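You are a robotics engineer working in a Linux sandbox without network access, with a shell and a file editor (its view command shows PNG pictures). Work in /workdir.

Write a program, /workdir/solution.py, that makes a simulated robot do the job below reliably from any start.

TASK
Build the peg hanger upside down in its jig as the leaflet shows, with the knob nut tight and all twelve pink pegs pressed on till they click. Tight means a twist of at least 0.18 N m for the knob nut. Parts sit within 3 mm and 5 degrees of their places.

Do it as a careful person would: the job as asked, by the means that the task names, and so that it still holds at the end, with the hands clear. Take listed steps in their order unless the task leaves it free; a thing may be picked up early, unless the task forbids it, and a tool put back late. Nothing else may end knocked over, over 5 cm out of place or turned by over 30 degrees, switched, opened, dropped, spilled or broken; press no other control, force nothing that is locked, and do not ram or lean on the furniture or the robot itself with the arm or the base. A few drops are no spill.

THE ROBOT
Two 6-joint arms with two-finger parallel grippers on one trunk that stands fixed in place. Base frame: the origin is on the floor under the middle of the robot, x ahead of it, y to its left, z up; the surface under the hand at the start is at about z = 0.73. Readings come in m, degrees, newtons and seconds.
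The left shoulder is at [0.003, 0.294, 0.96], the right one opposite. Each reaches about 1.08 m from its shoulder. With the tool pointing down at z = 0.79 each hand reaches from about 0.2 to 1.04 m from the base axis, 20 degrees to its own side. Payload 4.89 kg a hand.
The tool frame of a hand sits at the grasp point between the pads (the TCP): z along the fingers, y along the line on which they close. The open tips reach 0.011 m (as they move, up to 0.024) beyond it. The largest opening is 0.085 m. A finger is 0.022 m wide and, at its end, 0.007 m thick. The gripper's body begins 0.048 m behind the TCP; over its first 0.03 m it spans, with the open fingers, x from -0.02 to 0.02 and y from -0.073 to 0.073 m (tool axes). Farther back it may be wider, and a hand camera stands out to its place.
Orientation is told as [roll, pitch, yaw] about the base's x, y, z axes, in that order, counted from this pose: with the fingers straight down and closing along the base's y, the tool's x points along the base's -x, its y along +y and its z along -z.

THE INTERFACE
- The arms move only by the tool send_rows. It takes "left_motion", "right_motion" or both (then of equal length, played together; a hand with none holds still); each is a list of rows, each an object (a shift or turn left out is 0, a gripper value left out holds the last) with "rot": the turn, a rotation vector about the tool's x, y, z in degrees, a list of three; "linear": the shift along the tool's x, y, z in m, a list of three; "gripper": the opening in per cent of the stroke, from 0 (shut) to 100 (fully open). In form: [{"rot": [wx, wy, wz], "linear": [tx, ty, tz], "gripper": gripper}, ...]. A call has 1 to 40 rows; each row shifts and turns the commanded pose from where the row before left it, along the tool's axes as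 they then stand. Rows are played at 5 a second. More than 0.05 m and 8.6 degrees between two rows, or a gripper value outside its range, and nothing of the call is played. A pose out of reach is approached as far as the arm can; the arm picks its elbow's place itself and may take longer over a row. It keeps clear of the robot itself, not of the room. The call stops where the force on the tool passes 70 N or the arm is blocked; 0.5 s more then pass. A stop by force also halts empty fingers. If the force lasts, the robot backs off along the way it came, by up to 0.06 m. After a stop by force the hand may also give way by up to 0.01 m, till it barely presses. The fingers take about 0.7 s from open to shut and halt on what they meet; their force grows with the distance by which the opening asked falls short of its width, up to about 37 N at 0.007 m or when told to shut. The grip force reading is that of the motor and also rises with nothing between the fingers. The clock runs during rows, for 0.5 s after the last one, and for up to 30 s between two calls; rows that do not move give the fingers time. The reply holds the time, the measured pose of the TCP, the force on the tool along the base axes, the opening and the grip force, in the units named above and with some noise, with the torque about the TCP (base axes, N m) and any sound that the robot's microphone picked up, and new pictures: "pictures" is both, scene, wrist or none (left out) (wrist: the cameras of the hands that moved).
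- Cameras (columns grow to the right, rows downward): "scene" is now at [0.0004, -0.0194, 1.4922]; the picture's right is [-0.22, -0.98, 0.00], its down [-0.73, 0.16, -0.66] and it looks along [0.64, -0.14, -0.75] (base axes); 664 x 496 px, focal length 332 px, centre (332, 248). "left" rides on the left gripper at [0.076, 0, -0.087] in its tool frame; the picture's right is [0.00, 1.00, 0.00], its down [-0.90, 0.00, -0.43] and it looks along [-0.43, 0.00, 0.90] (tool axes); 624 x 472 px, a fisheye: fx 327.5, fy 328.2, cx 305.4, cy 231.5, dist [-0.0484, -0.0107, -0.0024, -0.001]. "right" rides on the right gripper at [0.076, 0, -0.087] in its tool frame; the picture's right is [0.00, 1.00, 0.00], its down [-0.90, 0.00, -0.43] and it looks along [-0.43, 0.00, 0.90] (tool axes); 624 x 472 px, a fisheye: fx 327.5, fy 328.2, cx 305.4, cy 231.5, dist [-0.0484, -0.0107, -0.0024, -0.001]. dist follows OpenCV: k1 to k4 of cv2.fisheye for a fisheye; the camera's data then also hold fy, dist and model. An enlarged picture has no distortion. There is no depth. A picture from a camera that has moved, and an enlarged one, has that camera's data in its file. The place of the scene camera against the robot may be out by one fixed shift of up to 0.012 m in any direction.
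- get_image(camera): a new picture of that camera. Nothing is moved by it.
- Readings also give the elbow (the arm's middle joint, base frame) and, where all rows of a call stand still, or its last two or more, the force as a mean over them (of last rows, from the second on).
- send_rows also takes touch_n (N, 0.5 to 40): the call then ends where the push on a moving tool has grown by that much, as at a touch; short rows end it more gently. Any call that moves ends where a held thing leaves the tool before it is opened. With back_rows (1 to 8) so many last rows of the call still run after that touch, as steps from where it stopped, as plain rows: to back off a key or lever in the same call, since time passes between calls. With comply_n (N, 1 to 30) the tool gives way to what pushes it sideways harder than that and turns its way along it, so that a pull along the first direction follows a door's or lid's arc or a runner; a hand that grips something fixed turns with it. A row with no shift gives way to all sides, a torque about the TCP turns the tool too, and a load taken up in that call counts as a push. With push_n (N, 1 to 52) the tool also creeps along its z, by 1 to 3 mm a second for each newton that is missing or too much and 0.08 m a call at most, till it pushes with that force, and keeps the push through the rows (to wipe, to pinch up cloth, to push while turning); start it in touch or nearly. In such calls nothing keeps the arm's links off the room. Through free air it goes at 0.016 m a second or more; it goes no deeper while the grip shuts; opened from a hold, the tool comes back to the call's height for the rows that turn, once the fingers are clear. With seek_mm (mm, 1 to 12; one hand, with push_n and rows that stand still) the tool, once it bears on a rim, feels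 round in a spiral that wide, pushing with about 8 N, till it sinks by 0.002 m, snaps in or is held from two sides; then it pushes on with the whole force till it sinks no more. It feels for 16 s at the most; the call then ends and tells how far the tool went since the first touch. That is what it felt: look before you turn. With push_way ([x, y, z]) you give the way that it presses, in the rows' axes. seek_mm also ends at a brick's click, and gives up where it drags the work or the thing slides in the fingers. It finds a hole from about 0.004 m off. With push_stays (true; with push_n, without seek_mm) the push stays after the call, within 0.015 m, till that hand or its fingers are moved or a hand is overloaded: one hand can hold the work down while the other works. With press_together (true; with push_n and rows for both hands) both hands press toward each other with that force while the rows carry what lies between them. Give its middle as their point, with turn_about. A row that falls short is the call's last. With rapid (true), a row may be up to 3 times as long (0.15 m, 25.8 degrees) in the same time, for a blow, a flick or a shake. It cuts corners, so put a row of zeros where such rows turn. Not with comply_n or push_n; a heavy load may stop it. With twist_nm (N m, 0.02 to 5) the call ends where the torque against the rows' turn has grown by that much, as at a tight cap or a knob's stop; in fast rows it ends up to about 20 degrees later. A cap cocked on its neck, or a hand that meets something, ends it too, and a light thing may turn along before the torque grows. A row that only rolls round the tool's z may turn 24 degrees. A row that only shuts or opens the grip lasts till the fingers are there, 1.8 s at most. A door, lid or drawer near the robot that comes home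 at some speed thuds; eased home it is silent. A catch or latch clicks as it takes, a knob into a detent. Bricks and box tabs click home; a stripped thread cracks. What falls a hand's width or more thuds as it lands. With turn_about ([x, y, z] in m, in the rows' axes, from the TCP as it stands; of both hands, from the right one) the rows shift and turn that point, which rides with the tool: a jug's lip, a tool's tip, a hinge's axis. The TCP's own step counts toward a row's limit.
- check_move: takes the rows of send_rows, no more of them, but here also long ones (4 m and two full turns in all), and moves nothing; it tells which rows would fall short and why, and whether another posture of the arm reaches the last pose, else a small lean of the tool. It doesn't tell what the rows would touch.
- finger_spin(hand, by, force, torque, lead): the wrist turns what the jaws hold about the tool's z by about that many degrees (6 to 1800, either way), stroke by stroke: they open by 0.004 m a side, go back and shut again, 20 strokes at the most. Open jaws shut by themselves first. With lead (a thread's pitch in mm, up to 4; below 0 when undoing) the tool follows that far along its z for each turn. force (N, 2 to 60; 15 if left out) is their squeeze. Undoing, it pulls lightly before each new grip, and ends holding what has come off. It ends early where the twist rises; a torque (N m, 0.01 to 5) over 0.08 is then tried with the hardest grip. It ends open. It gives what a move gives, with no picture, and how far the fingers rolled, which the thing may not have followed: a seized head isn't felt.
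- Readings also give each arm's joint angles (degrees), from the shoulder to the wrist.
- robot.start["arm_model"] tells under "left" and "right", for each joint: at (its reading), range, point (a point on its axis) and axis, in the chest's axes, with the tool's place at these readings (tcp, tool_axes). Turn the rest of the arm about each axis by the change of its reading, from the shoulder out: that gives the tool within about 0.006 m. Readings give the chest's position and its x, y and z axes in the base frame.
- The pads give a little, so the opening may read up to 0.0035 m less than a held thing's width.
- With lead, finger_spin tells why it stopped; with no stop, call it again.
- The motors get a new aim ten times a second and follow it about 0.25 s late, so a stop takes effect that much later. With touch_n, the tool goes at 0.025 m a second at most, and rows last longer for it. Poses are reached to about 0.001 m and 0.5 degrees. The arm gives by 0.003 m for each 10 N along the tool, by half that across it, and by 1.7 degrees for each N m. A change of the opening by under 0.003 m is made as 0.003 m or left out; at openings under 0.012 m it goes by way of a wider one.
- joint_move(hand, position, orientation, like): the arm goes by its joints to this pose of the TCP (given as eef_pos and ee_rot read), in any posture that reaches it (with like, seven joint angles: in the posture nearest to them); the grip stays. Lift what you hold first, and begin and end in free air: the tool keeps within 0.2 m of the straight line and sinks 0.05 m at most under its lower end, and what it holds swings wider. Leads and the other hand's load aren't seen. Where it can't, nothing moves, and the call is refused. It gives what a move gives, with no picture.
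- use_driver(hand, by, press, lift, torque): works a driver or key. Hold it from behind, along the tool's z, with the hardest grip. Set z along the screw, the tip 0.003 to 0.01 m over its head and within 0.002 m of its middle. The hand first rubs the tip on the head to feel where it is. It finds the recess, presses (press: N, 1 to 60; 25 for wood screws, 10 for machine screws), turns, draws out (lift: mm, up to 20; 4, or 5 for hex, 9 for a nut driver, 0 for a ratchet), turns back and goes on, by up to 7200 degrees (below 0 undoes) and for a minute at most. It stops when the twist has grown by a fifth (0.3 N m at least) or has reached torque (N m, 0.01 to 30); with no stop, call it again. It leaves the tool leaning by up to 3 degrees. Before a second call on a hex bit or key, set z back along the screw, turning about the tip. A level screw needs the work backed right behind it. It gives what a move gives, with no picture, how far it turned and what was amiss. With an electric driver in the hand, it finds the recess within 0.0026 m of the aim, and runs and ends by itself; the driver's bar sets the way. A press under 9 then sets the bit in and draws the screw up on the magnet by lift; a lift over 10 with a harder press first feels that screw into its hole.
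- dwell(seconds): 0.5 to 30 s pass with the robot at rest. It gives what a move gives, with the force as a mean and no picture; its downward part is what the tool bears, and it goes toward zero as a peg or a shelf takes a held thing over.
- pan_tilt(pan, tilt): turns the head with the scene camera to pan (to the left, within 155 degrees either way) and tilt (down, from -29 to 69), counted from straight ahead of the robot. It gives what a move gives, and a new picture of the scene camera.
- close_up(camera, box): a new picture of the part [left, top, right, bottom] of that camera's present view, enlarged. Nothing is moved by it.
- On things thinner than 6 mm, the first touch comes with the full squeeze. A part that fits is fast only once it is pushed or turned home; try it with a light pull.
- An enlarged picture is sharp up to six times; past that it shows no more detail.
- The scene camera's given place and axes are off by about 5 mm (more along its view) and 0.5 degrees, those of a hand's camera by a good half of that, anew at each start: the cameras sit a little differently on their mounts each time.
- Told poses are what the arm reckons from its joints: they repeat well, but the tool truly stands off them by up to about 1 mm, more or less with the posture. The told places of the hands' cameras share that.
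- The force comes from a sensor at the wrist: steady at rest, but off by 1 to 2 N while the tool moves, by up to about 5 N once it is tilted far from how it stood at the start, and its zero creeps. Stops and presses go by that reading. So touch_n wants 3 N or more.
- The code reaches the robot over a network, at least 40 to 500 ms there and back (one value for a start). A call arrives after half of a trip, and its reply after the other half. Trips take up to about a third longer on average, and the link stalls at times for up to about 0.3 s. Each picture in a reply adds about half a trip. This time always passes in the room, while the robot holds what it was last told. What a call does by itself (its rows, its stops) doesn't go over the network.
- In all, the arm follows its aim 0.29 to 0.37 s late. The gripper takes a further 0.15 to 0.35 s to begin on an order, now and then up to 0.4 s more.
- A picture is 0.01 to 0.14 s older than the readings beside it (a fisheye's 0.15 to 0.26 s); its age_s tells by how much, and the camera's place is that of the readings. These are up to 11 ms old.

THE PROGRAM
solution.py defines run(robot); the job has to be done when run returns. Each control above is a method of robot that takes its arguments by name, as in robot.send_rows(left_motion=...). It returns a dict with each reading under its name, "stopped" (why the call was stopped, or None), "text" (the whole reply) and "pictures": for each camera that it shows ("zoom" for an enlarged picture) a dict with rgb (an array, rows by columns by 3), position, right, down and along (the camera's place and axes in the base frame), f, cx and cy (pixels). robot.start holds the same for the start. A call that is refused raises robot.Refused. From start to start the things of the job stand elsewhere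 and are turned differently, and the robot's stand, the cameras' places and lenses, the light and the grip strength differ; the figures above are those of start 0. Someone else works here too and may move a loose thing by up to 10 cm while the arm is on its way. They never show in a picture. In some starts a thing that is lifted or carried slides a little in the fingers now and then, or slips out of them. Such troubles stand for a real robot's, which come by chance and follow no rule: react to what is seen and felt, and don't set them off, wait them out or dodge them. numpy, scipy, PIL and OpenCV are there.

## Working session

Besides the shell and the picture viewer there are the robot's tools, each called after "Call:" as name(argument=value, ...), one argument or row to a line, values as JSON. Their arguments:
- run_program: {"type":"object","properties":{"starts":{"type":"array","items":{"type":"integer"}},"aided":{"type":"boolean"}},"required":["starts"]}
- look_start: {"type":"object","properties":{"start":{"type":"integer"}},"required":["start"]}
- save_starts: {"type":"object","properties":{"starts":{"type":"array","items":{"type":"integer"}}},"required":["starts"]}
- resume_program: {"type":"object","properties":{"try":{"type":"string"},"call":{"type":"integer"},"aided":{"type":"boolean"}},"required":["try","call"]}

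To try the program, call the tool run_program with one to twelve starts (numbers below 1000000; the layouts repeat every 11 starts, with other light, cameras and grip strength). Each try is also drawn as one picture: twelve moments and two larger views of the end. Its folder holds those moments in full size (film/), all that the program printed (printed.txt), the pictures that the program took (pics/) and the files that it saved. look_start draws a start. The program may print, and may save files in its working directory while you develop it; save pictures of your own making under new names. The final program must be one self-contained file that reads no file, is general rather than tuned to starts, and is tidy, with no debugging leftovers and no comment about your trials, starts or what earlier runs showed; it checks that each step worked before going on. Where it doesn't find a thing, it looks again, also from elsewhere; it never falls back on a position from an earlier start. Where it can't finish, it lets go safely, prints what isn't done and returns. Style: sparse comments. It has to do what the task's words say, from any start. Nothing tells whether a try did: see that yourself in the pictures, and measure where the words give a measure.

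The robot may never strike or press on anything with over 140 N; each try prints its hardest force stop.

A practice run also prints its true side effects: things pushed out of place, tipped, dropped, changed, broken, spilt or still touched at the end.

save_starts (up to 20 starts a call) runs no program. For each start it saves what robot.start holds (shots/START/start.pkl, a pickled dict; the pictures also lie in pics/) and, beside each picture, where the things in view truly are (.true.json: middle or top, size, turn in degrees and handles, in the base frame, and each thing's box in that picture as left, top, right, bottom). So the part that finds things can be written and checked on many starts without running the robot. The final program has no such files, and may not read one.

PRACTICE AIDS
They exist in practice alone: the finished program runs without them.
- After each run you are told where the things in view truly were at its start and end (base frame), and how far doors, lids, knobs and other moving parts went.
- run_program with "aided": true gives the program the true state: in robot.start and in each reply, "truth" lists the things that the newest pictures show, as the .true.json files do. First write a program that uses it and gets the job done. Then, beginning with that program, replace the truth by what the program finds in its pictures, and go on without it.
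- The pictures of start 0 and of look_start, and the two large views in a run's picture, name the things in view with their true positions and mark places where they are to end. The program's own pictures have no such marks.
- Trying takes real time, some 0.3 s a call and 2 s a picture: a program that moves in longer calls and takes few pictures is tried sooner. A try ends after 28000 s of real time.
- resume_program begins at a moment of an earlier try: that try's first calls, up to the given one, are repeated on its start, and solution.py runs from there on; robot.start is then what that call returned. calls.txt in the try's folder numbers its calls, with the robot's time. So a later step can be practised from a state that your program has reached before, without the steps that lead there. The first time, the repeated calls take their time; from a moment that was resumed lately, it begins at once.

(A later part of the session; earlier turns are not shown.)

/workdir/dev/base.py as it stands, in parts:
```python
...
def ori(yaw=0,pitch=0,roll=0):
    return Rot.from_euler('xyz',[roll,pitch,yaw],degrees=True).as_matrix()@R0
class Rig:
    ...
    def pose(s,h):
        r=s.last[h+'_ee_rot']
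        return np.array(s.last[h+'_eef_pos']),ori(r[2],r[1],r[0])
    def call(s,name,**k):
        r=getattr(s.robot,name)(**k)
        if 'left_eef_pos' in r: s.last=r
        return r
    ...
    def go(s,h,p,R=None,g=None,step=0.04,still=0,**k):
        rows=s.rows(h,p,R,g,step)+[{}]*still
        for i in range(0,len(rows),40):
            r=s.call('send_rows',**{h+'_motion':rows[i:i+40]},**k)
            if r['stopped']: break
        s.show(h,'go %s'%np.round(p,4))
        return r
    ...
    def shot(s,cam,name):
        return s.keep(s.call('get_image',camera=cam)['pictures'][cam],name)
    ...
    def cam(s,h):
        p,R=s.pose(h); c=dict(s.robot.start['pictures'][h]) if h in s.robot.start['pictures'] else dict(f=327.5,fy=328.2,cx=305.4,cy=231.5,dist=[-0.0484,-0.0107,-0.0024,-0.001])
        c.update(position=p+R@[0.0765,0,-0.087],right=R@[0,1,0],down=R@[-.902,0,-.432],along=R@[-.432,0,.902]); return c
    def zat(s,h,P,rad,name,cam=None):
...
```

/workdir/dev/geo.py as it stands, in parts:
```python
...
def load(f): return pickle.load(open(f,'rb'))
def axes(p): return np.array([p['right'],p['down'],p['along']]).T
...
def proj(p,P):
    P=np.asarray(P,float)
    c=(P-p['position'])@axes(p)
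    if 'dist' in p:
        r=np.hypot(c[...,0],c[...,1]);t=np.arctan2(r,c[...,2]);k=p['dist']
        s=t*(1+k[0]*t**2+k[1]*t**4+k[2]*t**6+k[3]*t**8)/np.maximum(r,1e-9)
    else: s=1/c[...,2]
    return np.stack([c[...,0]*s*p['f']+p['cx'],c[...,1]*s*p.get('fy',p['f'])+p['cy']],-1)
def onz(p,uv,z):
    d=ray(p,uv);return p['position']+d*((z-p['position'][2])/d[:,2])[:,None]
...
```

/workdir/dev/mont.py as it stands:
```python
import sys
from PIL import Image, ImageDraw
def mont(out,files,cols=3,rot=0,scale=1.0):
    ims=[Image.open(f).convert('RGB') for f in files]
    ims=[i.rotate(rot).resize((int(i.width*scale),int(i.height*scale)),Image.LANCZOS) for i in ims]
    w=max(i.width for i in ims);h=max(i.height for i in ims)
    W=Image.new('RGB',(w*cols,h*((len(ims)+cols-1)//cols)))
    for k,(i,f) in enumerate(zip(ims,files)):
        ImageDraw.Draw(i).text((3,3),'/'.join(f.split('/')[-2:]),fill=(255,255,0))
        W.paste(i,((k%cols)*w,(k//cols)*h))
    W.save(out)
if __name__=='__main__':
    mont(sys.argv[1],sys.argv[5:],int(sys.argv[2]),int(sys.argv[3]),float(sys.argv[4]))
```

View /workdir/v/a.png

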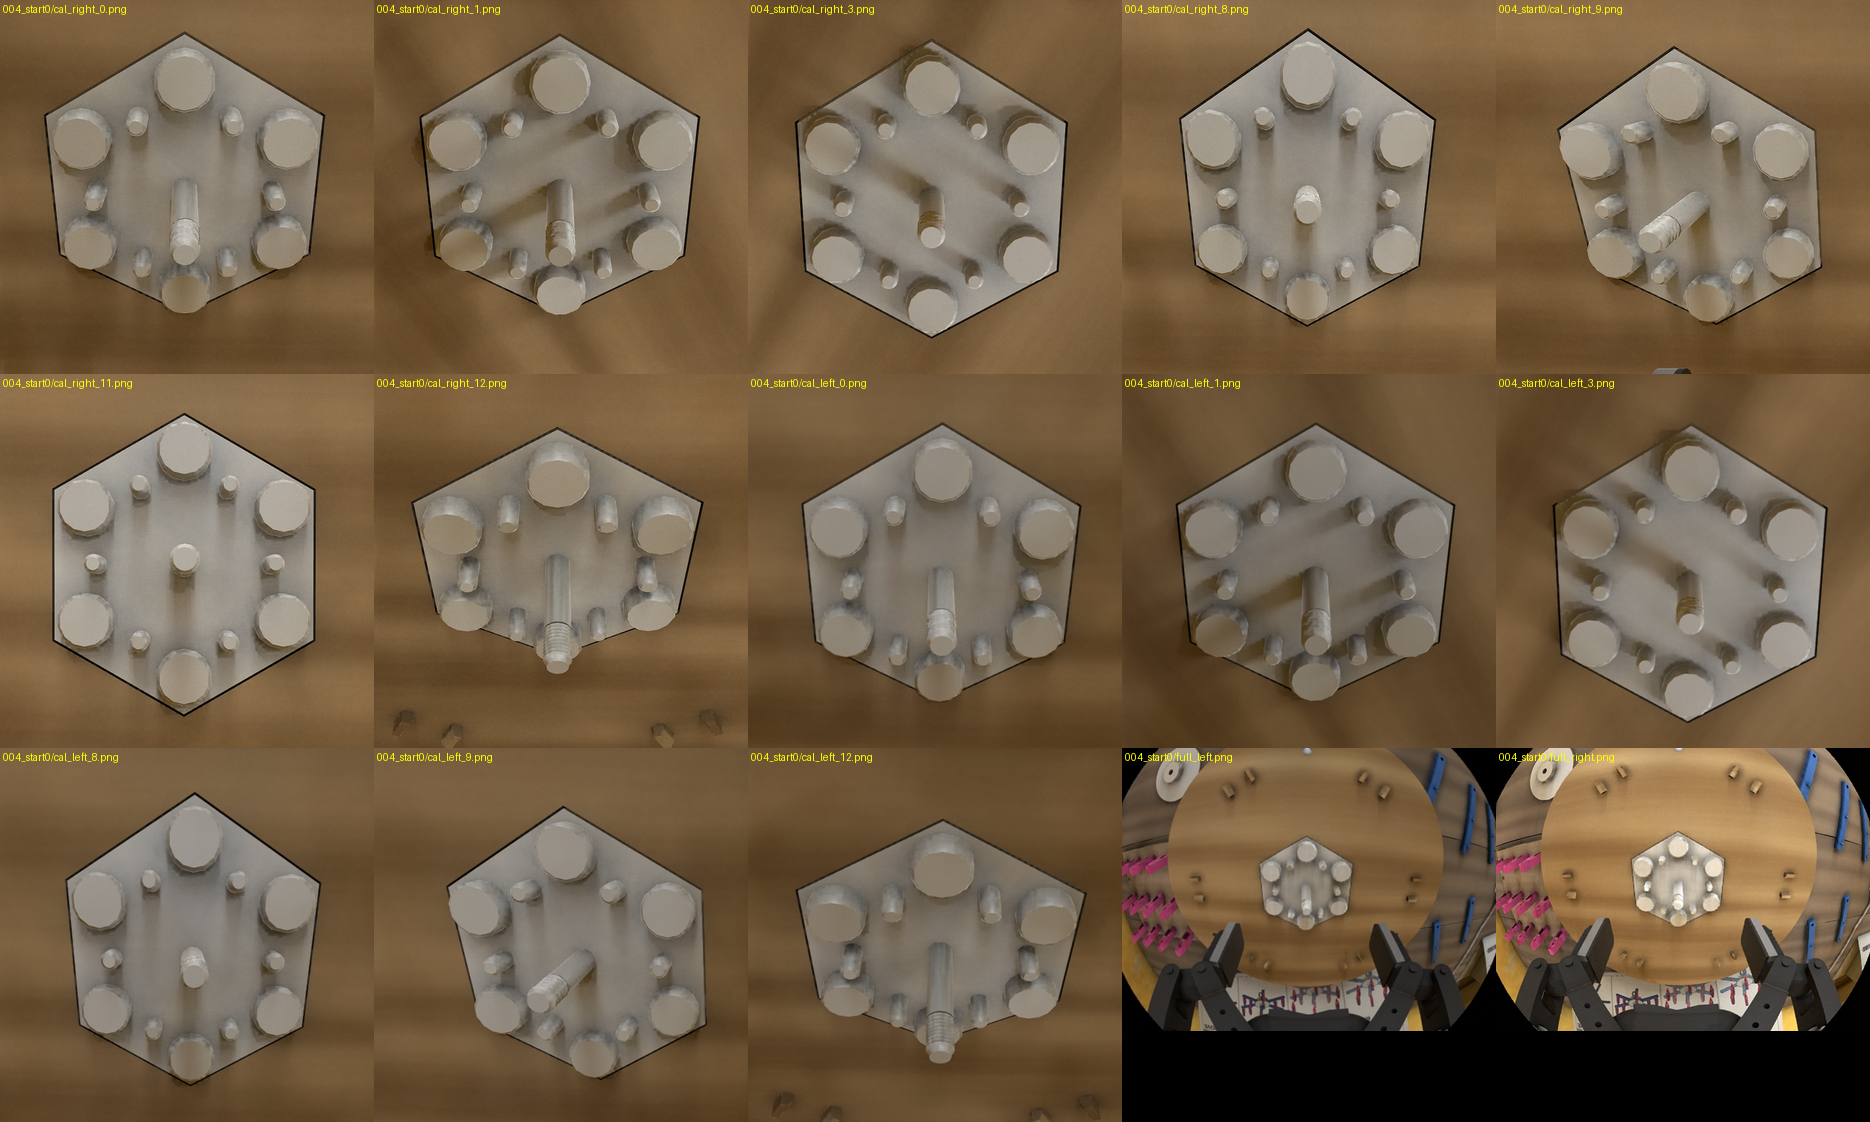

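```bash
cd /workdir; cat > dev/e3.py <<'EOF'
def run(robot):
    g=Rig(robot)
    H=np.array([0.52,-0.14,0.81])
    g.go('left',[0.45,0.25,1.05],ori())
    h='right'
    g.go(h,H+[0,0,0.12],ori())
    def st(tag,row,n):
        for i in range(n):
            r=g.call('send_rows',**{h+'_motion':[row]}); print(tag,i,r[h+'_eef_pos'],r[h+'_ee_rot'],r[h+'_joint angles'],r[h+'_elbow'],r[h+'_width'])
    st('+y.15',{'linear':[0,0.00015,0]},16);st('-y.15',{'linear':[0,-0.00015,0]},16)
    st('+x.15',{'linear':[-0.00015,0,0]},12);st('-x.15',{'linear':[0.00015,0,0]},12)
    st('+y.5',{'linear':[0,0.0005,0]},8);st('-y.5',{'linear':[0,-0.0005,0]},8)
    st('-z.3',{'linear':[0,0,0.0003]},8);st('-z3',{'linear':[0,0,0.003]},8)
    st('ry.1',{'rot':[0,0.1,0]},8);st('-ry.1',{'rot':[0,-0.1,0]},8)
    for k in range(6):
        st('big',{'linear':[0.02,0.03,-0.02]},1);st('back',{'linear':[-0.02,-0.03,0.02]},1)
    for w in (80,60,50,40,30,25,20,15,10,0):
        st('g%d'%w,{'gripper':w},1)
        if w in(40,20,0): g.shot(h,'g%d'%w)
EOF
cat dev/geo.py dev/base.py dev/e3.py > solution.py
cat > dev/cal1.py <<'EOF'
from geo import *
from scipy.spatial.transform import Rotation as Rot
from scipy.optimize import least_squares
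from scipy import ndimage as ni
np.set_printoptions(precision=3,suppress=True,linewidth=160)
def corr(p,c):
    q=dict(p);A=axes(p);u,_,v=np.linalg.svd(A);A=u@v
    q['position']=p['position']+A@c[:3];A=A@Rot.from_rotvec(c[3:6]).as_matrix()
    q['right'],q['down'],q['along']=A.T
    if len(c)>6: q['f']=p['f']*(1+c[6])
    return q
def edges(p,H,yaw,reach,a=0.0428):
    g=ni.gaussian_filter(p['rgb'].astype(float).mean(2),0.7)
    out=[]
    for k in range(6):
        t=yaw+k*np.pi/3;n=np.array([np.cos(t),np.sin(t),0]);e=np.array([-n[1],n[0],0])
        s=np.linspace(-.021,.021,22);d=np.arange(-reach,reach,0.00005)
        P=H+(a+d)[None,:,None]*n+s[:,None,None]*e
        uv=proj(p,P);I=ni.map_coordinates(g,[uv[...,1],uv[...,0]],order=1)
        V=np.minimum(np.roll(I,14,1),np.roll(I,-14,1))-I;V[:,:14]=0;V[:,-14:]=0
        j=V.argmax(1)
        for i in range(len(s)):
            if V[i,j[i]]>0.2*I[i,j[i]]:
                jj=np.arange(j[i]-10,j[i]+11);w=np.maximum(I[i,j[i]]+V[i,j[i]]*0.6-I[i,jj],0)
                out.append((k,*((uv[i,jj]*w[:,None]).sum(0)/w.sum())))
    return np.array(out)
def res(p,E,H,yaw,a):
    P=onz(p,E[:,1:],H[2]);t=yaw+E[:,0]*np.pi/3
    return ((P[:,0]-H[0])*np.cos(t)+(P[:,1]-H[1])*np.sin(t)-a)*1000
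if __name__=='__main__':
  for h in('right','left'):
    ps=[load(f'../runs/004_start0/cal_{h}_{i}.pkl') for i in range(14)];Es=[]
    for p in ps:
        x=np.array([.52,-.14,.81,np.pi/6])
        for reach in(0.005,0.002,0.0015):
            E=edges(p,x[:3],x[3],reach)
            s=least_squares(lambda x:res(p,E,x[:3],x[3],.0428),x,loss='cauchy',f_scale=0.3 if reach>.004 else .05,x_scale=0.001);x=s.x
        E=E[abs(s.fun)<.15];Es.append(E)
    for use,name in((range(14),'all'),([0,1,2,3,4,5,6,7,8,9,10,13],'notilt')):
      for fa in (0,1,2):
        f=lambda x:np.concatenate([res(corr(ps[i],x[5:]),Es[i],x[:3],x[3],x[4]) for i in use]+[[x[7]*30,(x[4]-.0428)*(1e6 if fa==1 else 0),x[11]*(0 if fa==2 else 1e5)]])
        s=least_squares(f,np.r_[.52,-.14,.81,np.pi/6,.0428,np.zeros(7)],x_scale=.001);X=s.x
        print(h,name,X[:3]*1000,np.degrees(X[3]).round(2),(X[4]*1000).round(3),X[5:8]*1000,np.degrees(X[8:11]),X[11].round(4),'rms',s.fun.std().round(3))
        if name=='all' and fa==0: X0=X
    for p,E in zip(ps,Es):
        q=corr(p,X0[5:]);s=least_squares(lambda x:res(q,E,x[:3],x[3],X0[4]),X0[:4],x_scale=.001)
        print(len(E),(s.x[:3]-X0[:3])*1000,np.degrees(s.x[3]).round(2),s.fun.std().round(3))
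    pickle.dump(X0,open(f'cal0_{h}.pkl','wb'))
    R0=np.diag([-1.,1,-1]);o=[]
    for p in ps:
        R=Rot.from_euler('xyz',p['read'][h+'_ee_rot'],degrees=True).as_matrix()@R0
        o.append(np.r_[R.T@(p['position']-p['read'][h+'_eef_pos'])*1000,R.T@p['along']*1000,R.T@p['right']*1000])
    print(np.mean(o,0),np.std(o,0))
EOF
cd dev; python3 cal1.py
```

```text
right all [ 519.191 -139.694  809.353] 29.92 42.49 [0.552 0.237 1.063] [0.409 0.267 0.034] -0.0 rms 0.138
right all [ 519.151 -139.688  809.33 ] 29.9 42.8 [ 0.554 -0.007 -0.079] [0.319 0.264 0.046] -0.0 rms 0.191
right all [ 519.191 -139.694  809.355] 29.92 42.493 [0.551 0.224 1.113] [0.405 0.267 0.034] -0.0003 rms 0.138
right notilt [ 519.226 -139.706  794.676] 29.92 42.468 [ 0.499 -6.105 14.373] [0.403 0.285 0.04 ] 0.0 rms 0.126
right notilt [ 519.161 -139.692  805.278] 29.9 42.8 [ 0.529 -1.752  3.569] [0.318 0.271 0.047] -0.0 rms 0.193
right notilt [ 519.227 -139.706  794.616] 29.92 42.466 [ 0.499 -6.122 14.393] [0.406 0.284 0.04 ] 0.0002 rms 0.126
101 [ 0.244 -0.02   0.146] 29.92 0.015
109 [-0.028 -0.044 -0.073] 29.92 0.011
101 [-0.142  0.275 -0.157] 29.88 0.01
119 [ 0.174  0.032 -0.075] 29.96 0.031
132 [ 0.108  0.035 -0.017] 29.92 0.034
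122 [ 0.143 -0.025 -0.082] 29.94 0.039
96 [-0.125 -0.208  0.01 ] 29.93 0.016
92 [-0.022 -0.002  0.017] 29.89 0.016
132 [-0.027  0.115  0.046] 29.89 0.013
95 [-0.204  0.039  0.027] 29.96 0.018
116 [-0.17  -0.209 -0.083] 29.92 0.023
132 [-0.056  0.166  0.159] 29.91 0.011
75 [-0.243 -0.268  0.202] 29.96 0.024
100 [0.007 0.059 0.037] 29.92 0.014
[  76.582    0.073  -86.925 -431.337   -0.8    902.197   -0.923  999.992    0.419] [0.447 0.302 0.192 1.519 1.317 0.714 0.4   0.034 1.422]
left all [ 518.792 -141.155  810.517] 29.89 42.388 [-1.873 -2.904 -0.218] [ 0.439  0.197 -0.342] -0.0 rms 0.179
left all [ 518.743 -141.142  810.463] 29.89 42.8 [-1.886 -3.258 -1.662] [ 0.322  0.199 -0.342] -0.0 rms 0.251
left all [ 518.791 -141.155  810.519] 29.89 42.4 [-1.871 -2.956  0.004] [ 0.425  0.197 -0.342] -0.0015 rms 0.178
left notilt [ 518.8   -141.169  808.751] 29.9 42.389 [-1.871 -3.678  1.398] [ 0.437  0.201 -0.353] -0.0 rms 0.186
left notilt [ 518.739 -141.152  812.341] 29.91 42.8 [-1.862 -2.427 -3.282] [ 0.328  0.197 -0.361] -0.0 rms 0.26
left notilt [ 518.8   -141.169  808.63 ] 29.9 42.401 [-1.87  -3.784  1.733] [ 0.423  0.2   -0.353] -0.0015 rms 0.186
110 [-0.043  0.093  0.38 ] 29.93 0.019
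103 [-0.099 -0.023 -0.111] 29.92 0.022
107 [-0.213  0.256 -0.212] 29.93 0.034
125 [ 0.13  -0.086  0.086] 29.92 0.026
130 [ 0.116 -0.13   0.169] 29.94 0.026
43 [ 2.898  4.374 -0.252] 29.91 0.019
45 [ 1.01   1.82  -0.046] 29.93 0.022
109 [-0.197 -0.057 -0.029] 29.91 0.023
132 [-0.044  0.056  0.124] 29.91 0.019
110 [ 0.023 -0.064 -0.067] 29.91 0.015
113 [-0.097 -0.219  0.36 ] 29.92 0.022
132 [-0.052  0.143 -0.455] 29.9 0.012
87 [-0.235  0.012  0.249] 29.93 0.02
109 [-0.012 -0.04  -0.025] 29.93 0.015
[  76.967   -0.521  -86.854 -431.265   -0.637  902.244   -0.75  1000.006    0.356] [1.016 1.029 0.261 1.447 1.39  0.702 0.623 0.034 1.441]
```

Call:
run_program(
  starts=[0],
  aided=true,
)

```text
start 0: the program ran to its end; ended at 141 s after 131 calls; force stops 0; side effects: none; picture: runs/005_start0/film.png
truly, at the start (base frame, m): hanger arm middle [0.394, 0.041, 0.739], turned -21.0 degrees; hanger arm middle [0.423, 0.141, 0.739], turned -8.0 degrees; hanger arm middle [0.435, 0.232, 0.739], turned 15.0 degrees; hanger arm middle [0.573, 0.032, 0.739], turned 8.0 degrees; hanger arm middle [0.686, 0.133, 0.739], turned 23.0 degrees; hanger arm middle [0.641, 0.224, 0.739], turned 19.0 degrees; hub cover middle [0.371, -0.33, 0.738], turned -73.0 degrees; knob nut middle [0.374, -0.518, 0.738], turned -118.0 degrees; hanger peg middle [0.5, -0.343, 0.771], turned -90.0 degrees; hanger peg middle [0.5, -0.389, 0.771], turned -90.0 degrees; hanger peg middle [0.5, -0.435, 0.771], turned -90.0 degrees; hanger peg middle [0.5, -0.481, 0.771], turned -90.0 degrees; hanger peg middle [0.57, -0.343, 0.771], turned -90.0 degrees; hanger peg middle [0.57, -0.389, 0.771], turned -90.0 degrees; hanger peg middle [0.57, -0.435, 0.771], turned -90.0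 degrees; hanger peg middle [0.57, -0.481, 0.771], turned -90.0 degrees
truly, at the end (base frame, m): hanger arm middle [0.394, 0.041, 0.739], turned -21.0 degrees; hanger arm middle [0.423, 0.141, 0.739], turned -8.0 degrees; hanger arm middle [0.435, 0.232, 0.739], turned 15.0 degrees; hanger arm middle [0.573, 0.032, 0.739], turned 8.0 degrees; hanger arm middle [0.686, 0.133, 0.739], turned 23.0 degrees; hanger arm middle [0.641, 0.224, 0.739], turned 19.0 degrees; hub cover middle [0.371, -0.33, 0.738], turned -73.0 degrees; knob nut middle [0.374, -0.518, 0.738], turned -118.0 degrees; hanger peg middle [0.5, -0.343, 0.771], turned -90.0 degrees; hanger peg middle [0.5, -0.389, 0.771], turned -90.0 degrees; hanger peg middle [0.5, -0.435, 0.771], turned -90.0 degrees; hanger peg middle [0.5, -0.481, 0.771], turned -90.0 degrees; hanger peg middle [0.57, -0.343, 0.771], turned -90.0 degrees; hanger peg middle [0.57, -0.389, 0.771], turned -90.0 degrees; hanger peg middle [0.57, -0.435, 0.771], turned -90.0 degrees; hanger peg middle [0.57, -0.481, 0.771], turned -90.0 degrees
, 1.373] 0.0851
big 0 [0.4994, -0.1102, 0.9234] [-0.1, 0.0, 0.0] [20.7, 12.2, 0.0, 110.1, 122.3, 90.1, 20.8] [0.1421, -0.382, 1.3751] 0.0851
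back 0 [0.5198, -0.1401, 0.9032] [0.1, 0.2, 0.0] [16.9, 13.9, 0.0, 111.5, 125.2, 89.9, 16.9] [0.156, -0.384, 1.373] 0.0851
big 0 [0.4994, -0.1105, 0.9233] [-0.1, 0.0, 0.0] [20.7, 12.2, 0.0, 110.2, 122.3, 90.1, 20.8] [0.142, -0.3819, 1.3752] 0.0851
back 0 [0.5192, -0.1403, 0.9034] [0.1, 0.2, 0.0] [16.8, 13.8, 0.0, 111.6, 125.3, 89.9, 16.9] [0.1551, -0.3839, 1.3729] 0.0851
big 0 [0.4995, -0.1114, 0.9234] [-0.1, 0.0, 0.0] [20.7, 12.2, 0.0, 110.2, 122.3, 90.1, 20.7] [0.1411, -0.3819, 1.3751] 0.0851
back 0 [0.5195, -0.1403, 0.9036] [0.1, 0.2, 0.0] [16.9, 13.8, 0.0, 111.5, 125.2, 89.9, 16.9] [0.155, -0.3838, 1.3729] 0.0851
big 0 [0.4992, -0.1105, 0.9239] [-0.1, 0.0, 0.0] [20.8, 12.2, 0.0, 110.1, 122.3, 90.1, 20.8] [0.141, -0.3821, 1.375] 0.0851
back 0 [0.5194, -0.1403, 0.9035] [0.1, 0.2, 0.0] [16.8, 13.9, 0.0, 111.5, 125.3, 89.9, 16.9] [0.1551, -0.3838, 1.373] 0.0851
big 0 [0.4994, -0.1107, 0.9234] [-0.1, 0.0, 0.0] [20.7, 12.2, 0.0, 110.2, 122.3, 90.1, 20.8] [0.1408, -0.382, 1.3749] 0.0851
back 0 [0.5195, -0.1401, 0.9036] [0.1, 0.2, 0.0] [16.9, 13.9, 0.0, 111.5, 125.2, 89.9, 16.9] [0.155, -0.3839, 1.373] 0.0851
g80 0 [0.5195, -0.1401, 0.9036] [0.0, 0.1, 0.0] [16.9, 13.9, 0.0, 111.5, 125.3, 89.9, 16.9] [0.1559, -0.3841, 1.3728] 0.0683
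g60 0 [0.5195, -0.1401, 0.9036] [0.0, 0.1, 0.0] [16.9, 13.9, 0.0, 111.5, 125.3, 89.9, 16.9] [0.1549, -0.384, 1.3731] 0.0512
g50 0 [0.5195, -0.1401, 0.9036] [0.0, 0.1, 0.0] [16.9, 13.9, 0.0, 111.5, 125.3, 89.9, 16.9] [0.1549, -0.384, 1.3731] 0.0422
g40 0 [0.5195, -0.1401, 0.9036] [0.0, 0.1, 0.0] [16.9, 13.9, 0.0, 111.5, 125.3, 89.9, 16.9] [0.1549, -0.384, 1.3731] 0.034
g30 0 [0.5195, -0.1401, 0.9036] [0.0, 0.1, 0.0] [16.9, 13.9, 0.0, 111.5, 125.3, 89.9, 16.9] [0.1549, -0.384, 1.3731] 0.0251
g25 0 [0.5194, -0.1408, 0.9034] [0.0, 0.1, 0.0] [16.8, 13.8, 0.0, 111.6, 125.3, 89.9, 16.9] [0.1549, -0.384, 1.3731] 0.0211
g20 0 [0.5194, -0.1408, 0.9034] [0.0, 0.1, 0.0] [16.8, 13.8, 0.0, 111.6, 125.3, 89.9, 16.9] [0.1549, -0.384, 1.3731] 0.0172
g15 0 [0.5194, -0.1408, 0.9034] [0.0, 0.1, 0.0] [16.8, 13.8, 0.0, 111.6, 125.3, 89.9, 16.9] [0.1549, -0.384, 1.3731] 0.0132
g10 0 [0.5194, -0.1408, 0.9034] [0.0, 0.1, 0.0] [16.8, 13.8, 0.0, 111.6, 125.3, 89.9, 16.9] [0.1549, -0.384, 1.3731] 0.0083
g0 0 [0.5194, -0.1408, 0.9034] [0.0, 0.1, 0.0] [16.8, 13.8, 0.0, 111.6, 125.3, 89.9, 16.9] [0.1549, -0.384, 1.3731] 0.0
```

```bash
cd /workdir; R=$(ls -d runs/* | tail -1); echo $R; head -100 $R/printed.txt | cut -d']' -f1,2 | tr -d '[],'
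```

```text
runs/005_start0
go 0.45 0.25 1.05 t 2.0 0.4498 0.25 1.0496
go  0.52 -0.14  0.93 t 4.6 0.5194 -0.1403 0.9299
+y.15 0 0.5194 -0.1408 0.93 0.0 0.1 0.0
+y.15 1 0.5194 -0.1408 0.93 0.0 0.1 0.0
+y.15 2 0.5194 -0.1408 0.93 0.0 0.1 0.0
+y.15 3 0.5196 -0.1398 0.93 0.0 0.1 0.0
+y.15 4 0.5196 -0.1398 0.93 0.0 0.1 0.0
+y.15 5 0.5196 -0.1398 0.93 0.0 0.1 0.0
+y.15 6 0.5196 -0.1398 0.93 0.0 0.1 0.0
+y.15 7 0.5196 -0.1398 0.93 0.0 0.1 0.0
+y.15 8 0.5196 -0.1398 0.93 0.0 0.1 0.0
+y.15 9 0.5196 -0.1398 0.93 0.0 0.1 0.0
+y.15 10 0.5196 -0.1398 0.93 0.0 0.1 0.0
+y.15 11 0.5196 -0.1398 0.93 0.0 0.1 0.0
+y.15 12 0.5196 -0.1398 0.93 0.0 0.1 0.0
+y.15 13 0.5198 -0.1391 0.9298 0.0 0.1 0.0
+y.15 14 0.5198 -0.1392 0.9299 0.0 0.1 0.0
+y.15 15 0.5198 -0.1391 0.9298 0.0 0.1 0.0
-y.15 0 0.5198 -0.1392 0.9298 0.0 0.1 0.0
-y.15 1 0.5198 -0.1391 0.9298 0.0 0.1 0.0
-y.15 2 0.5198 -0.1392 0.9298 0.0 0.1 0.0
-y.15 3 0.5198 -0.1392 0.9298 0.0 0.1 0.0
-y.15 4 0.5198 -0.1392 0.9298 0.0 0.1 0.0
-y.15 5 0.5198 -0.1391 0.9298 0.0 0.1 0.0
-y.15 6 0.5198 -0.1392 0.9298 0.0 0.1 0.0
-y.15 7 0.5198 -0.1392 0.9298 0.0 0.1 0.0
-y.15 8 0.5197 -0.1399 0.9299 0.0 0.1 0.0
-y.15 9 0.5197 -0.1399 0.9298 0.0 0.1 0.0
-y.15 10 0.5197 -0.1399 0.9298 0.0 0.1 0.0
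-y.15 11 0.5197 -0.1399 0.9298 0.0 0.1 0.0
-y.15 12 0.5197 -0.1399 0.9298 0.0 0.1 0.0
-y.15 13 0.5197 -0.1399 0.9298 0.0 0.1 0.0
-y.15 14 0.5197 -0.1399 0.9298 0.0 0.1 0.0
-y.15 15 0.5197 -0.1399 0.9298 0.0 0.1 0.0
+x.15 0 0.5197 -0.1399 0.9298 0.0 0.1 0.0
+x.15 1 0.5197 -0.1399 0.9298 0.0 0.1 0.0
+x.15 2 0.5197 -0.1399 0.9298 0.0 0.1 0.0
+x.15 3 0.5206 -0.1405 0.9298 0.0 0.1 0.0
+x.15 4 0.5206 -0.1405 0.9299 0.0 0.1 0.0
+x.15 5 0.5206 -0.1405 0.9298 0.0 0.1 0.0
+x.15 6 0.5206 -0.1405 0.9298 0.0 0.1 0.0
+x.15 7 0.5206 -0.1405 0.9299 0.0 0.1 0.0
+x.15 8 0.5206 -0.1405 0.9299 0.0 0.1 0.0
+x.15 9 0.5206 -0.1405 0.9298 0.0 0.1 0.0
+x.15 10 0.5206 -0.1405 0.9299 0.0 0.1 0.0
+x.15 11 0.5206 -0.1405 0.9298 0.0 0.1 0.0
-x.15 0 0.5206 -0.1405 0.9299 0.0 0.1 0.0
-x.15 1 0.5206 -0.1405 0.9298 0.0 0.1 0.0
-x.15 2 0.5206 -0.1405 0.9299 0.0 0.1 0.0
-x.15 3 0.5206 -0.1405 0.9299 0.0 0.1 0.0
-x.15 4 0.5206 -0.1405 0.9298 0.0 0.1 0.0
-x.15 5 0.5206 -0.1405 0.9299 0.0 0.1 0.0
-x.15 6 0.5206 -0.1405 0.9298 0.0 0.1 0.0
-x.15 7 0.5206 -0.1405 0.9299 0.0 0.1 0.0
-x.15 8 0.5206 -0.1405 0.9299 0.0 0.1 0.0
-x.15 9 0.5206 -0.1405 0.9298 0.0 0.1 0.0
-x.15 10 0.5199 -0.1399 0.93 0.0 0.1 0.0
-x.15 11 0.5198 -0.1399 0.93 0.0 0.1 0.0
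+y.5 0 0.5198 -0.1399 0.93 0.0 0.1 0.0
+y.5 1 0.5198 -0.1399 0.93 0.0 0.1 0.0
+y.5 2 0.5199 -0.1391 0.9298 0.0 0.1 0.0
+y.5 3 0.5199 -0.1391 0.9298 0.0 0.1 0.0
+y.5 4 0.5201 -0.1382 0.9299 0.0 0.1 0.0
+y.5 5 0.5201 -0.1383 0.9299 0.0 0.1 0.0
+y.5 6 0.5202 -0.1372 0.93 0.0 0.1 0.0
+y.5 7 0.5197 -0.1365 0.9301 0.0 0.1 0.0
-y.5 0 0.5196 -0.1373 0.9299 0.0 0.1 0.0
-y.5 1 0.5196 -0.1373 0.9299 0.0 0.1 0.0
-y.5 2 0.5196 -0.1374 0.9299 0.0 0.1 0.0
-y.5 3 0.5191 -0.1382 0.9302 0.0 0.1 0.0
-y.5 4 0.5198 -0.1394 0.93 0.0 0.1 0.0
-y.5 5 0.5197 -0.1392 0.9301 0.0 0.1 0.0
-y.5 6 0.5197 -0.1402 0.93 0.0 0.1 0.0
-y.5 7 0.5197 -0.1402 0.93 0.0 0.1 0.0
-z.3 0 0.5197 -0.1402 0.93 0.0 0.1 0.0
-z.3 1 0.5198 -0.1402 0.9291 0.0 0.1 0.0
-z.3 2 0.5198 -0.1402 0.9291 0.0 0.1 0.0
-z.3 3 0.5198 -0.1402 0.9291 0.0 0.1 0.0
-z.3 4 0.5195 -0.1399 0.928 0.0 0.1 0.0
-z.3 5 0.5195 -0.1399 0.928 0.0 0.1 0.0
-z.3 6 0.5195 -0.1399 0.928 0.0 0.1 0.0
-z.3 7 0.5197 -0.1403 0.9272 0.0 0.1 0.0
-z3 0 0.5196 -0.1402 0.9243 0.0 0.1 0.0
-z3 1 0.5196 -0.1401 0.9211 0.0 0.1 0.0
-z3 2 0.5196 -0.1399 0.9182 0.0 0.1 0.0
-z3 3 0.5196 -0.1401 0.9154 0.0 0.1 0.0
-z3 4 0.5195 -0.1401 0.9122 0.0 0.1 0.0
-z3 5 0.5195 -0.1401 0.9093 0.0 0.1 0.0
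-z3 6 0.5197 -0.1399 0.9063 0.0 0.1 0.0
-z3 7 0.5195 -0.1399 0.9031 0.0 0.1 0.0
ry.1 0 0.5195 -0.1399 0.9032 0.0 0.1 0.0
ry.1 1 0.5195 -0.1399 0.9032 0.0 0.1 0.0
ry.1 2 0.5195 -0.1399 0.9032 0.0 0.1 0.0
ry.1 3 0.5195 -0.1399 0.9032 0.0 0.1 0.0
ry.1 4 0.5195 -0.14 0.9031 0.1 0.6 0.0
ry.1 5 0.5196 -0.1399 0.9032 0.1 0.6 0.0
ry.1 6 0.5196 -0.14 0.9032 0.1 0.6 0.0
ry.1 7 0.5196 -0.14 0.9032 0.1 0.6 0.0
-ry.1 0 0.5196 -0.14 0.9032 0.1 0.6 0.0
-ry.1 1 0.5196 -0.14 0.9032 0.1 0.6 0.0
```

```bash
cd /workdir/dev; cat > t.py <<'EOF'
from cal1 import *
R0=np.diag([-1.,1,-1])
for h in('right','left'):
    for i in range(14):
        p=load(f'../runs/004_start0/cal_{h}_{i}.pkl')
        R=Rot.from_euler('xyz',p['read'][h+'_ee_rot'],degrees=True).as_matrix()@R0
        print(p['read'][h+'_ee_rot'],R.T@(p['position']-p['read'][h+'_eef_pos'])*1000,R.T@p['along']*1000,R.T@p['right']*1000)
for i in range(11):
    d=load(f'../shots/{i}/start.pkl')
    for h in('right','left'):
        p=d['pictures'][h];R=Rot.from_euler('xyz',d[h+'_ee_rot'],degrees=True).as_matrix()@R0
        print(i,h,R.T@(p['position']-d[h+'_eef_pos'])*1000,R.T@p['along']*1000,R.T@p['right']*1000)
EOF
python3 t.py; cd ..; R=runs/005_start0; python3 dev/mont.py v/a.png 3 0 1 $R/g{40,20,0}.png runs/004_start0/cal_left_{5,6,7}.png
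```

```text
[0.0, 0.1, 0.0] [ 76.552   0.1   -87.067] [-432.275   -0.8    901.747] [  -1.001 1000.       0.398]
[0.2, 0.0, 60.0] [ 76.444   0.509 -87.099] [-430.764   -3.056  902.495] [ -1.315 999.918   2.69 ]
[-0.1, -0.1, 120.0] [ 75.633   0.186 -86.833] [-428.244   -1.552  903.653] [ -1.235 999.951   1.157]
[-0.1, -0.1, 120.0] [ 75.806   0.286 -86.833] [-428.591   -1.753  903.454] [  -1.508 1000.025    1.257]
[-0.3, 0.1, 0.1] [ 76.75    0.279 -86.769] [-432.665   -1.032  901.564] [  -1.055 1000.016    0.562]
[-0.1, 0.3, -120.1] [ 76.389  -0.361 -86.701] [-430.754    0.829  902.457] [ -1.493 999.995  -1.553]
[0.1, 0.2, -120.1] [ 76.074  -0.541 -86.836] [-429.794    2.197  902.91 ] [ -0.943 999.925  -2.958]
[-0.1, -0.2, -60.2] [ 76.748  -0.276 -86.768] [-431.309    0.983  902.211] [  -0.216 1000.03    -1.245]
[-0.1, 0.1, 0.1] [ 76.951   0.182 -86.966] [-433.069   -1.38   901.349] [  -0.75  1000.004    1.153]
[-0.1, 0.1, 0.1] [ 77.151   0.283 -86.866] [-432.869   -1.379  901.45 ] [  -0.75  1000.004    1.153]
[0.1, 0.0, 0.1] [ 77.001  -0.313 -87.201] [-431.702   -0.828  902.1  ] [  -0.745 1000.001    0.545]
[0.1, 24.8, 0.1] [ 76.837   0.21  -86.663] [-432.212   -0.099  901.773] [  -0.774 1000.001   -0.265]
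[0.1, -20.0, 0.0] [ 76.858   0.152 -87.355] [-431.33    -1.375  902.234] [ -0.103 999.999   1.463]
[-0.2, 0.3, -0.2] [ 76.959   0.329 -87.   ] [-433.146   -1.958  901.357] [  -1.035 1000.021    1.504]
[0.1, 0.3, 0.0] [ 77.657  -1.148 -86.997] [-431.43    -0.675  902.154] [  -0.194 1000.       0.644]
[0.1, 0.3, 59.8] [ 78.195   0.725 -86.691] [-430.803   -3.053  902.453] [  -1.587 1000.021    2.637]
[-0.2, 0.0, 120.2] [ 76.454   1.73  -87.007] [-428.331   -1.427  903.61 ] [  -1.556 1000.058    0.809]
[-0.2, 0.0, 120.1] [ 76.507   1.511 -86.806] [-428.375   -0.815  903.708] [ -0.12  999.995   0.809]
[-0.1, 0.0, 0.0] [ 77.5    -1.351 -86.798] [-432.8     -0.827  901.503] [   0.    1000.003    1.055]
[-0.3, 0.1, -120.1] [ 74.76   -0.358 -86.669] [-430.169    1.541  902.755] [  -0.195 1000.055   -1.837]
[0.1, -0.2, -120.0] [ 75.009  -0.606 -86.764] [-430.49     2.142  902.613] [ -1.332 999.928  -2.95 ]
[0.2, 0.0, -60.3] [ 76.069  -1.667 -86.806] [-432.134    1.222  901.81 ] [ -0.259 999.942  -1.41 ]
[0.3, 0.1, 0.3] [ 77.66   -0.939 -86.971] [-431.895   -2.076  901.949] [  -1.73  1000.01     1.533]
[-0.3, -0.2, 0.2] [ 77.401  -1.284 -86.865] [-432.739   -0.901  901.533] [  -0.069 1000.025    0.964]
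[-0.1, 0.1, -0.1] [ 77.551  -0.987 -87.163] [-431.282   -1.775  902.253] [  -0.96  1000.007    1.453]
[0.1, 25.2, -0.2] [ 77.613  -0.866 -86.266] [-432.564   -0.947  901.634] [  -0.434 1000.009    0.767]
[0.0, -20.1, 0.4] [ 77.474  -0.882 -87.451] [-431.814   -1.395  902.036] [  -1.348 1000.013    0.919]
[0.2, 0.0, -0.2] [ 77.695  -1.169 -86.705] [-432.891    0.065  901.406] [  -0.709 1000.016   -0.409]
0 right [ 77.352   0.052 -87.065] [-432.275   -1.374  901.746] [  -1.099 1000.       0.943]
0 left [ 77.6    -1.149 -86.502] [-433.      -0.973  901.4  ] [  -0.5   1000.       0.845]
1 right [ 76.152  -0.7   -87.067] [-429.477    1.5    903.052] [   2.701 1000.      -0.295]
1 left [ 74.9  -0.5 -86.8] [-429.3    0.2  903.1] [   2.1 1000.     0.7]
2 right [ 76.648  -0.8   -87.134] [-429.725    0.4    902.951] [   0.099 1000.      -0.4  ]
2 left [ 76.   -1.6 -86.8] [-431.1   -0.4  902.3] [  -0.4 1000.     0.2]
3 right [ 75.5  -0.4 -86.8] [-430.4   -0.1  902.7] [  -0.4 1000.    -0.1]
3 left [ 75.1   0.9 -86.8] [-430.6   -0.6  902.5] [  -0.4 1000.     0.5]
4 right [ 76.152  -1.    -86.867] [-430.676    0.2    902.45 ] [  -0.799 1000.      -0.501]
4 left [ 74.8  -0.6 -86.9] [-429.8   -0.7  902.9] [  -1.6 1000.     0. ]
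5 right [ 75.9  -0.4 -87.3] [-430.2   -0.3  902.8] [  -0.3 1000.     0.1]
5 left [ 74.5   0.2 -86.7] [-429.6    0.3  903. ] [   0.3 1000.    -0.2]
6 right [ 76.9  -0.2 -86.9] [-429.4   -0.6  903.1] [   0.7 1000.     1. ]
6 left [ 76.949  -1.7   -86.834] [-429.224   -0.8    903.251] [  -0.399 1000.       0.701]
7 right [ 76.348  -0.8   -87.033] [-429.425    1.5    903.051] [   1.799 1000.      -0.803]
7 left [ 75.2  -1.6 -86.7] [-430.6    2.   902.6] [   1.4 1000.    -1.6]
8 right [ 76.9   0.3 -87. ] [-430.8    0.8  902.5] [   1.3 1000.    -0.2]
8 left [ 77.6  -0.5 -86.7] [-429.8   -0.5  902.9] [   0.1 1000.     0.5]
9 right [ 75.5   0.3 -87.1] [-429.9    0.6  902.9] [  -0.3 1000.    -0.8]
9 left [ 76.1   1.9 -86.9] [-430.4    0.2  902.7] [   0.  1000.    -0.1]
10 right [ 75.6   0.5 -86.9] [-430.9    0.4  902.5] [  -0.1 1000.    -0.5]
10 left [ 76.5   2.  -86.7] [-430.3    0.5  902.7] [   0.1 1000.    -0.5]
```

View /workdir/v/a.png

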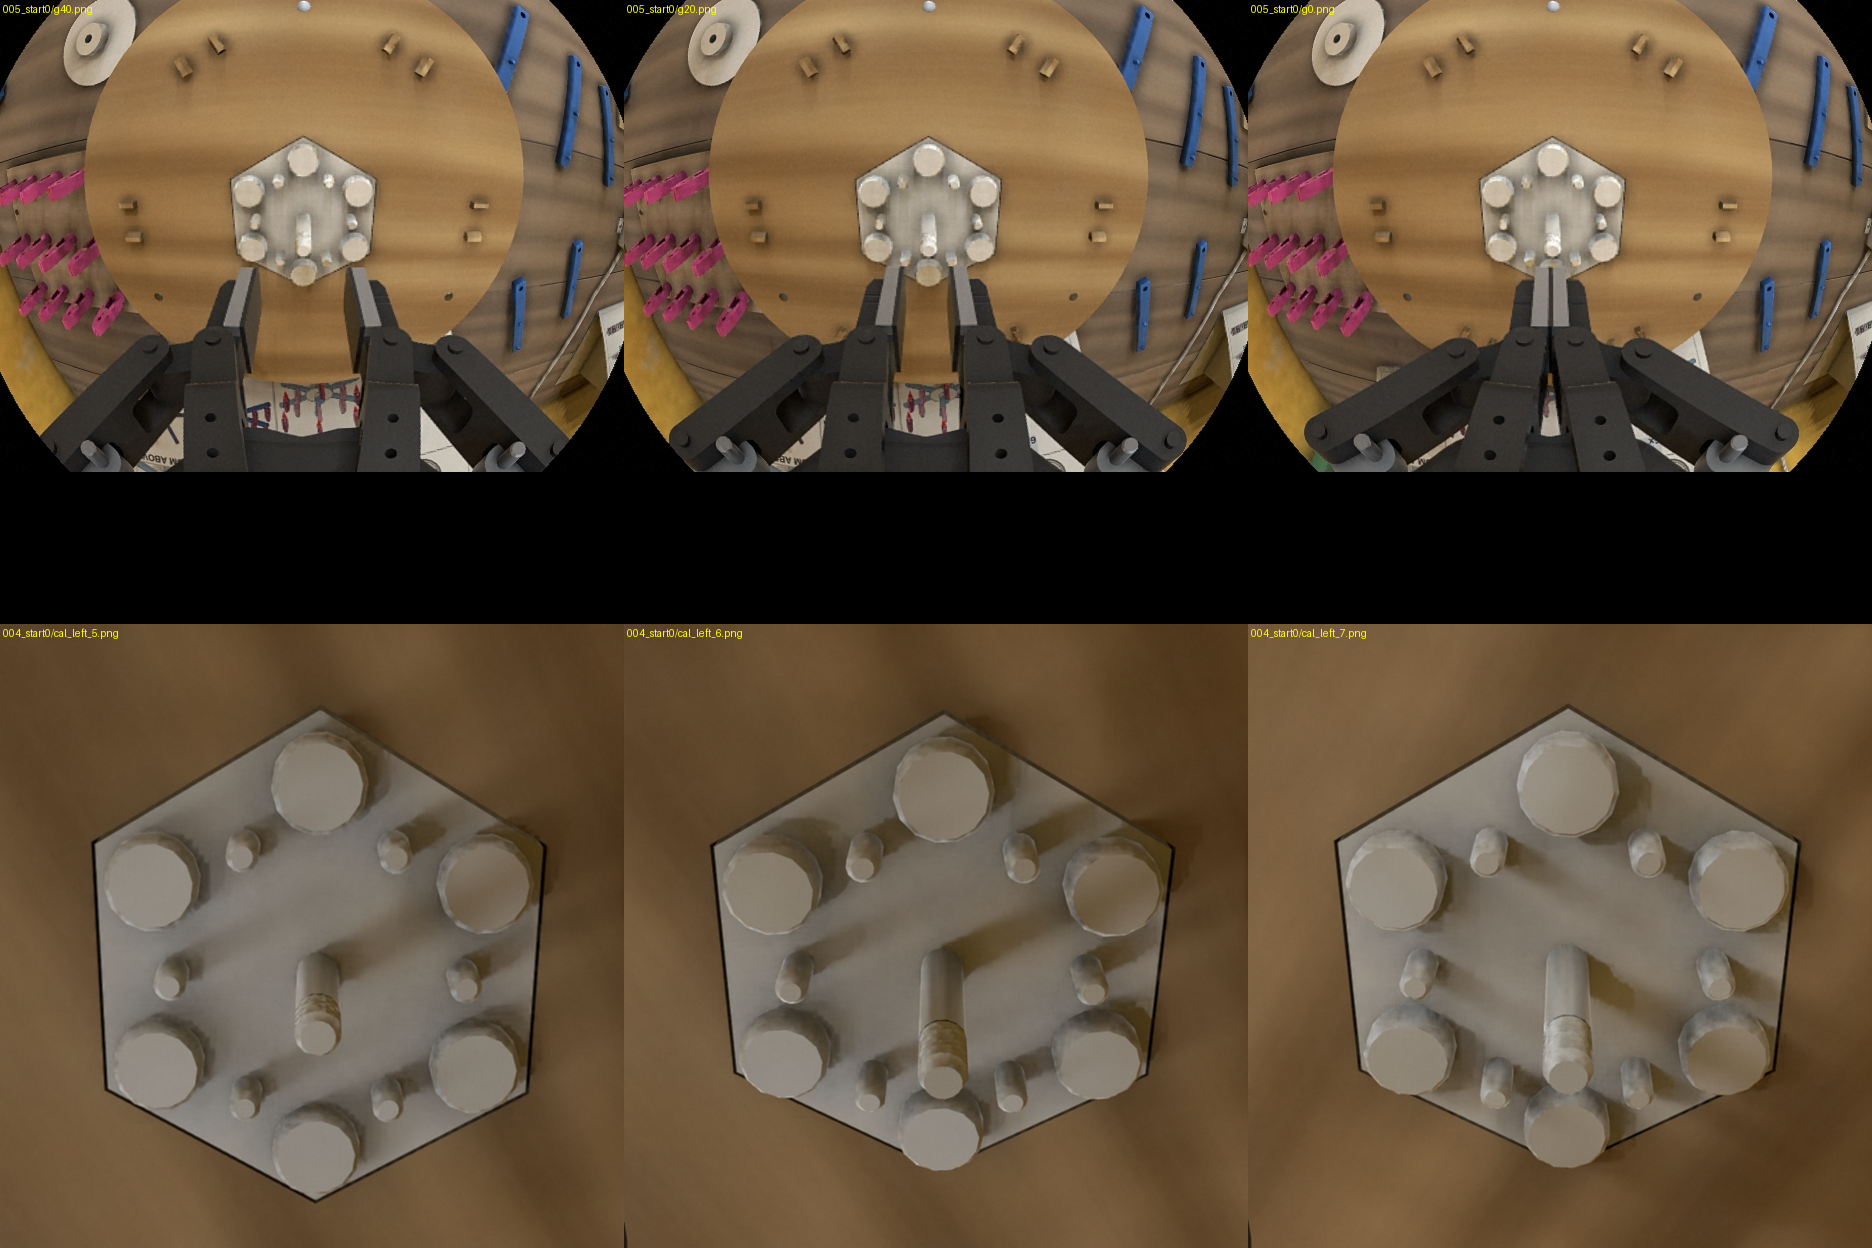

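```bash
cd /workdir/dev; cat > cal2.py <<'EOF'
from cal1 import *
R0=np.diag([-1.,1,-1])
a0=np.radians(25.5)
M0=np.array([[0,1,0],[-np.cos(a0),0,-np.sin(a0)],[-np.sin(a0),0,np.cos(a0)]]).T
def tcam(p,h,c):
    R=Rot.from_euler('xyz',p['read'][h+'_ee_rot'],degrees=True).as_matrix()@R0
    q=dict(p);q['position']=p['read'][h+'_eef_pos']+R@(np.array([.076,0,-.087])+c[:3])
    q['right'],q['down'],q['along']=(R@Rot.from_rotvec(c[3:6]).as_matrix()@M0).T
    return q
if __name__=='__main__':
  for h in('right','left'):
    ps=[load(f'../runs/004_start0/cal_{h}_{i}.pkl') for i in range(14)];Es=[]
    X=load(f'cal0_{h}.pkl')
    for p in ps:
        x=X[:4];p=corr(p,X[5:])
        for reach in(0.003,0.002,0.0015):
            E=edges(p,x[:3],x[3],reach,.0425)
            s=least_squares(lambda x:res(p,E,x[:3],x[3],.0425),x,loss='cauchy',f_scale=.1,x_scale=0.001);x=s.x
        E=E[abs(s.fun)<.15];Es.append(E)
    for use in (range(14),[0,2,6,4,11,12],[0,2,6,11,9,10]):
        f=lambda x:np.concatenate([res(tcam(ps[i],h,x[5:]),Es[i],x[:3],x[3],x[4]) for i in use])
        s=least_squares(f,np.r_[.52,-.14,.81,np.pi/6,.0428,np.zeros(6)],x_scale=.001);X=s.x
        print(h,X[:3]*1000,np.degrees(X[3]).round(2),(X[4]*1000).round(3),X[5:8]*1000,np.degrees(X[8:11]),'rms',s.fun.std().round(3))
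        if len(use)==14: X0=X
    for p,E in zip(ps,Es):
        q=tcam(p,h,X0[5:]);s=least_squares(lambda x:res(q,E,x[:3],x[3],X0[4]),X0[:4],x_scale=.001)
        print(len(E),(s.x[:3]-X0[:3])*1000,np.degrees(s.x[3]).round(2),s.fun.std().round(3))
    pickle.dump(X0[5:],open(f'mount0_{h}.pkl','wb'))
EOF
python3 cal2.py
```

```text
right [ 519.167 -139.749  809.326] 30.0 42.486 [0.033 0.383 1.045] [-0.269  0.33  -0.119] rms 0.101
right [ 519.183 -139.767  809.311] 29.55 42.436 [0.009 1.156 1.461] [-0.233  0.289  0.343] rms 0.067
right [ 519.189 -139.732  809.401] 29.97 42.462 [-0.372  0.315  0.897] [-0.304  0.456 -0.09 ] rms 0.075
116 [ 0.013 -0.001 -0.115] 30.02 0.015
116 [-0.046 -0.079 -0.189] 30.02 0.025
105 [ 0.075 -0.07   0.298] 29.96 0.034
125 [0.023 0.098 0.349] 30.04 0.045
132 [-0.122  0.01  -0.03 ] 30.01 0.031
128 [0.139 0.061 0.23 ] 30.04 0.047
113 [0.058 0.095 0.279] 30.04 0.032
114 [ 0.052 -0.059  0.179] 29.95 0.027
132 [-0.021  0.087 -0.1  ] 29.97 0.014
113 [ 0.153 -0.065 -0.205] 30.01 0.017
115 [ 0.075  0.177 -0.358] 30.0 0.017
132 [ 0.047 -0.055  0.292] 29.98 0.011
107 [ 0.135 -0.18  -0.11 ] 30.0 0.023
116 [ 0.029  0.058 -0.256] 30.0 0.015
left [ 519.552 -139.847  810.275] 30.07 42.435 [ 3.709 -1.661  1.397] [ 0.062  0.299 -0.496] rms 0.143
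left [ 519.587 -139.961  810.285] 29.49 42.258 [ 3.44  -0.75   2.169] [0.111 0.293 0.11 ] rms 0.123
left [ 519.57  -139.965  810.698] 30.1 42.362 [ 2.284 -1.754  0.492] [ 0.074  0.76  -0.53 ] rms 0.142
116 [0.171 0.14  0.262] 30.06 0.028
114 [0.016 0.04  0.138] 30.12 0.027
108 [ 0.071 -0.08   0.048] 30.12 0.039
125 [0.068 0.132 0.445] 30.05 0.035
131 [-0.077  0.096 -0.052] 30.05 0.028
123 [ 0.131  0.131 -0.129] 30.02 0.023
106 [ 0.036 -0.363  0.075] 30.12 0.022
114 [-0.009  0.017 -0.038] 30.04 0.015
132 [ 0.029 -0.044 -0.101] 30.11 0.018
110 [-0.182  0.045 -0.169] 30.02 0.018
114 [-0.14  -0.158  0.016] 30.09 0.027
132 [-0.051 -0.056 -0.332] 30.04 0.013
105 [-0.083 -0.08   0.038] 30.11 0.051
115 [-0.013 -0.122 -0.035] 30.08 0.02
```

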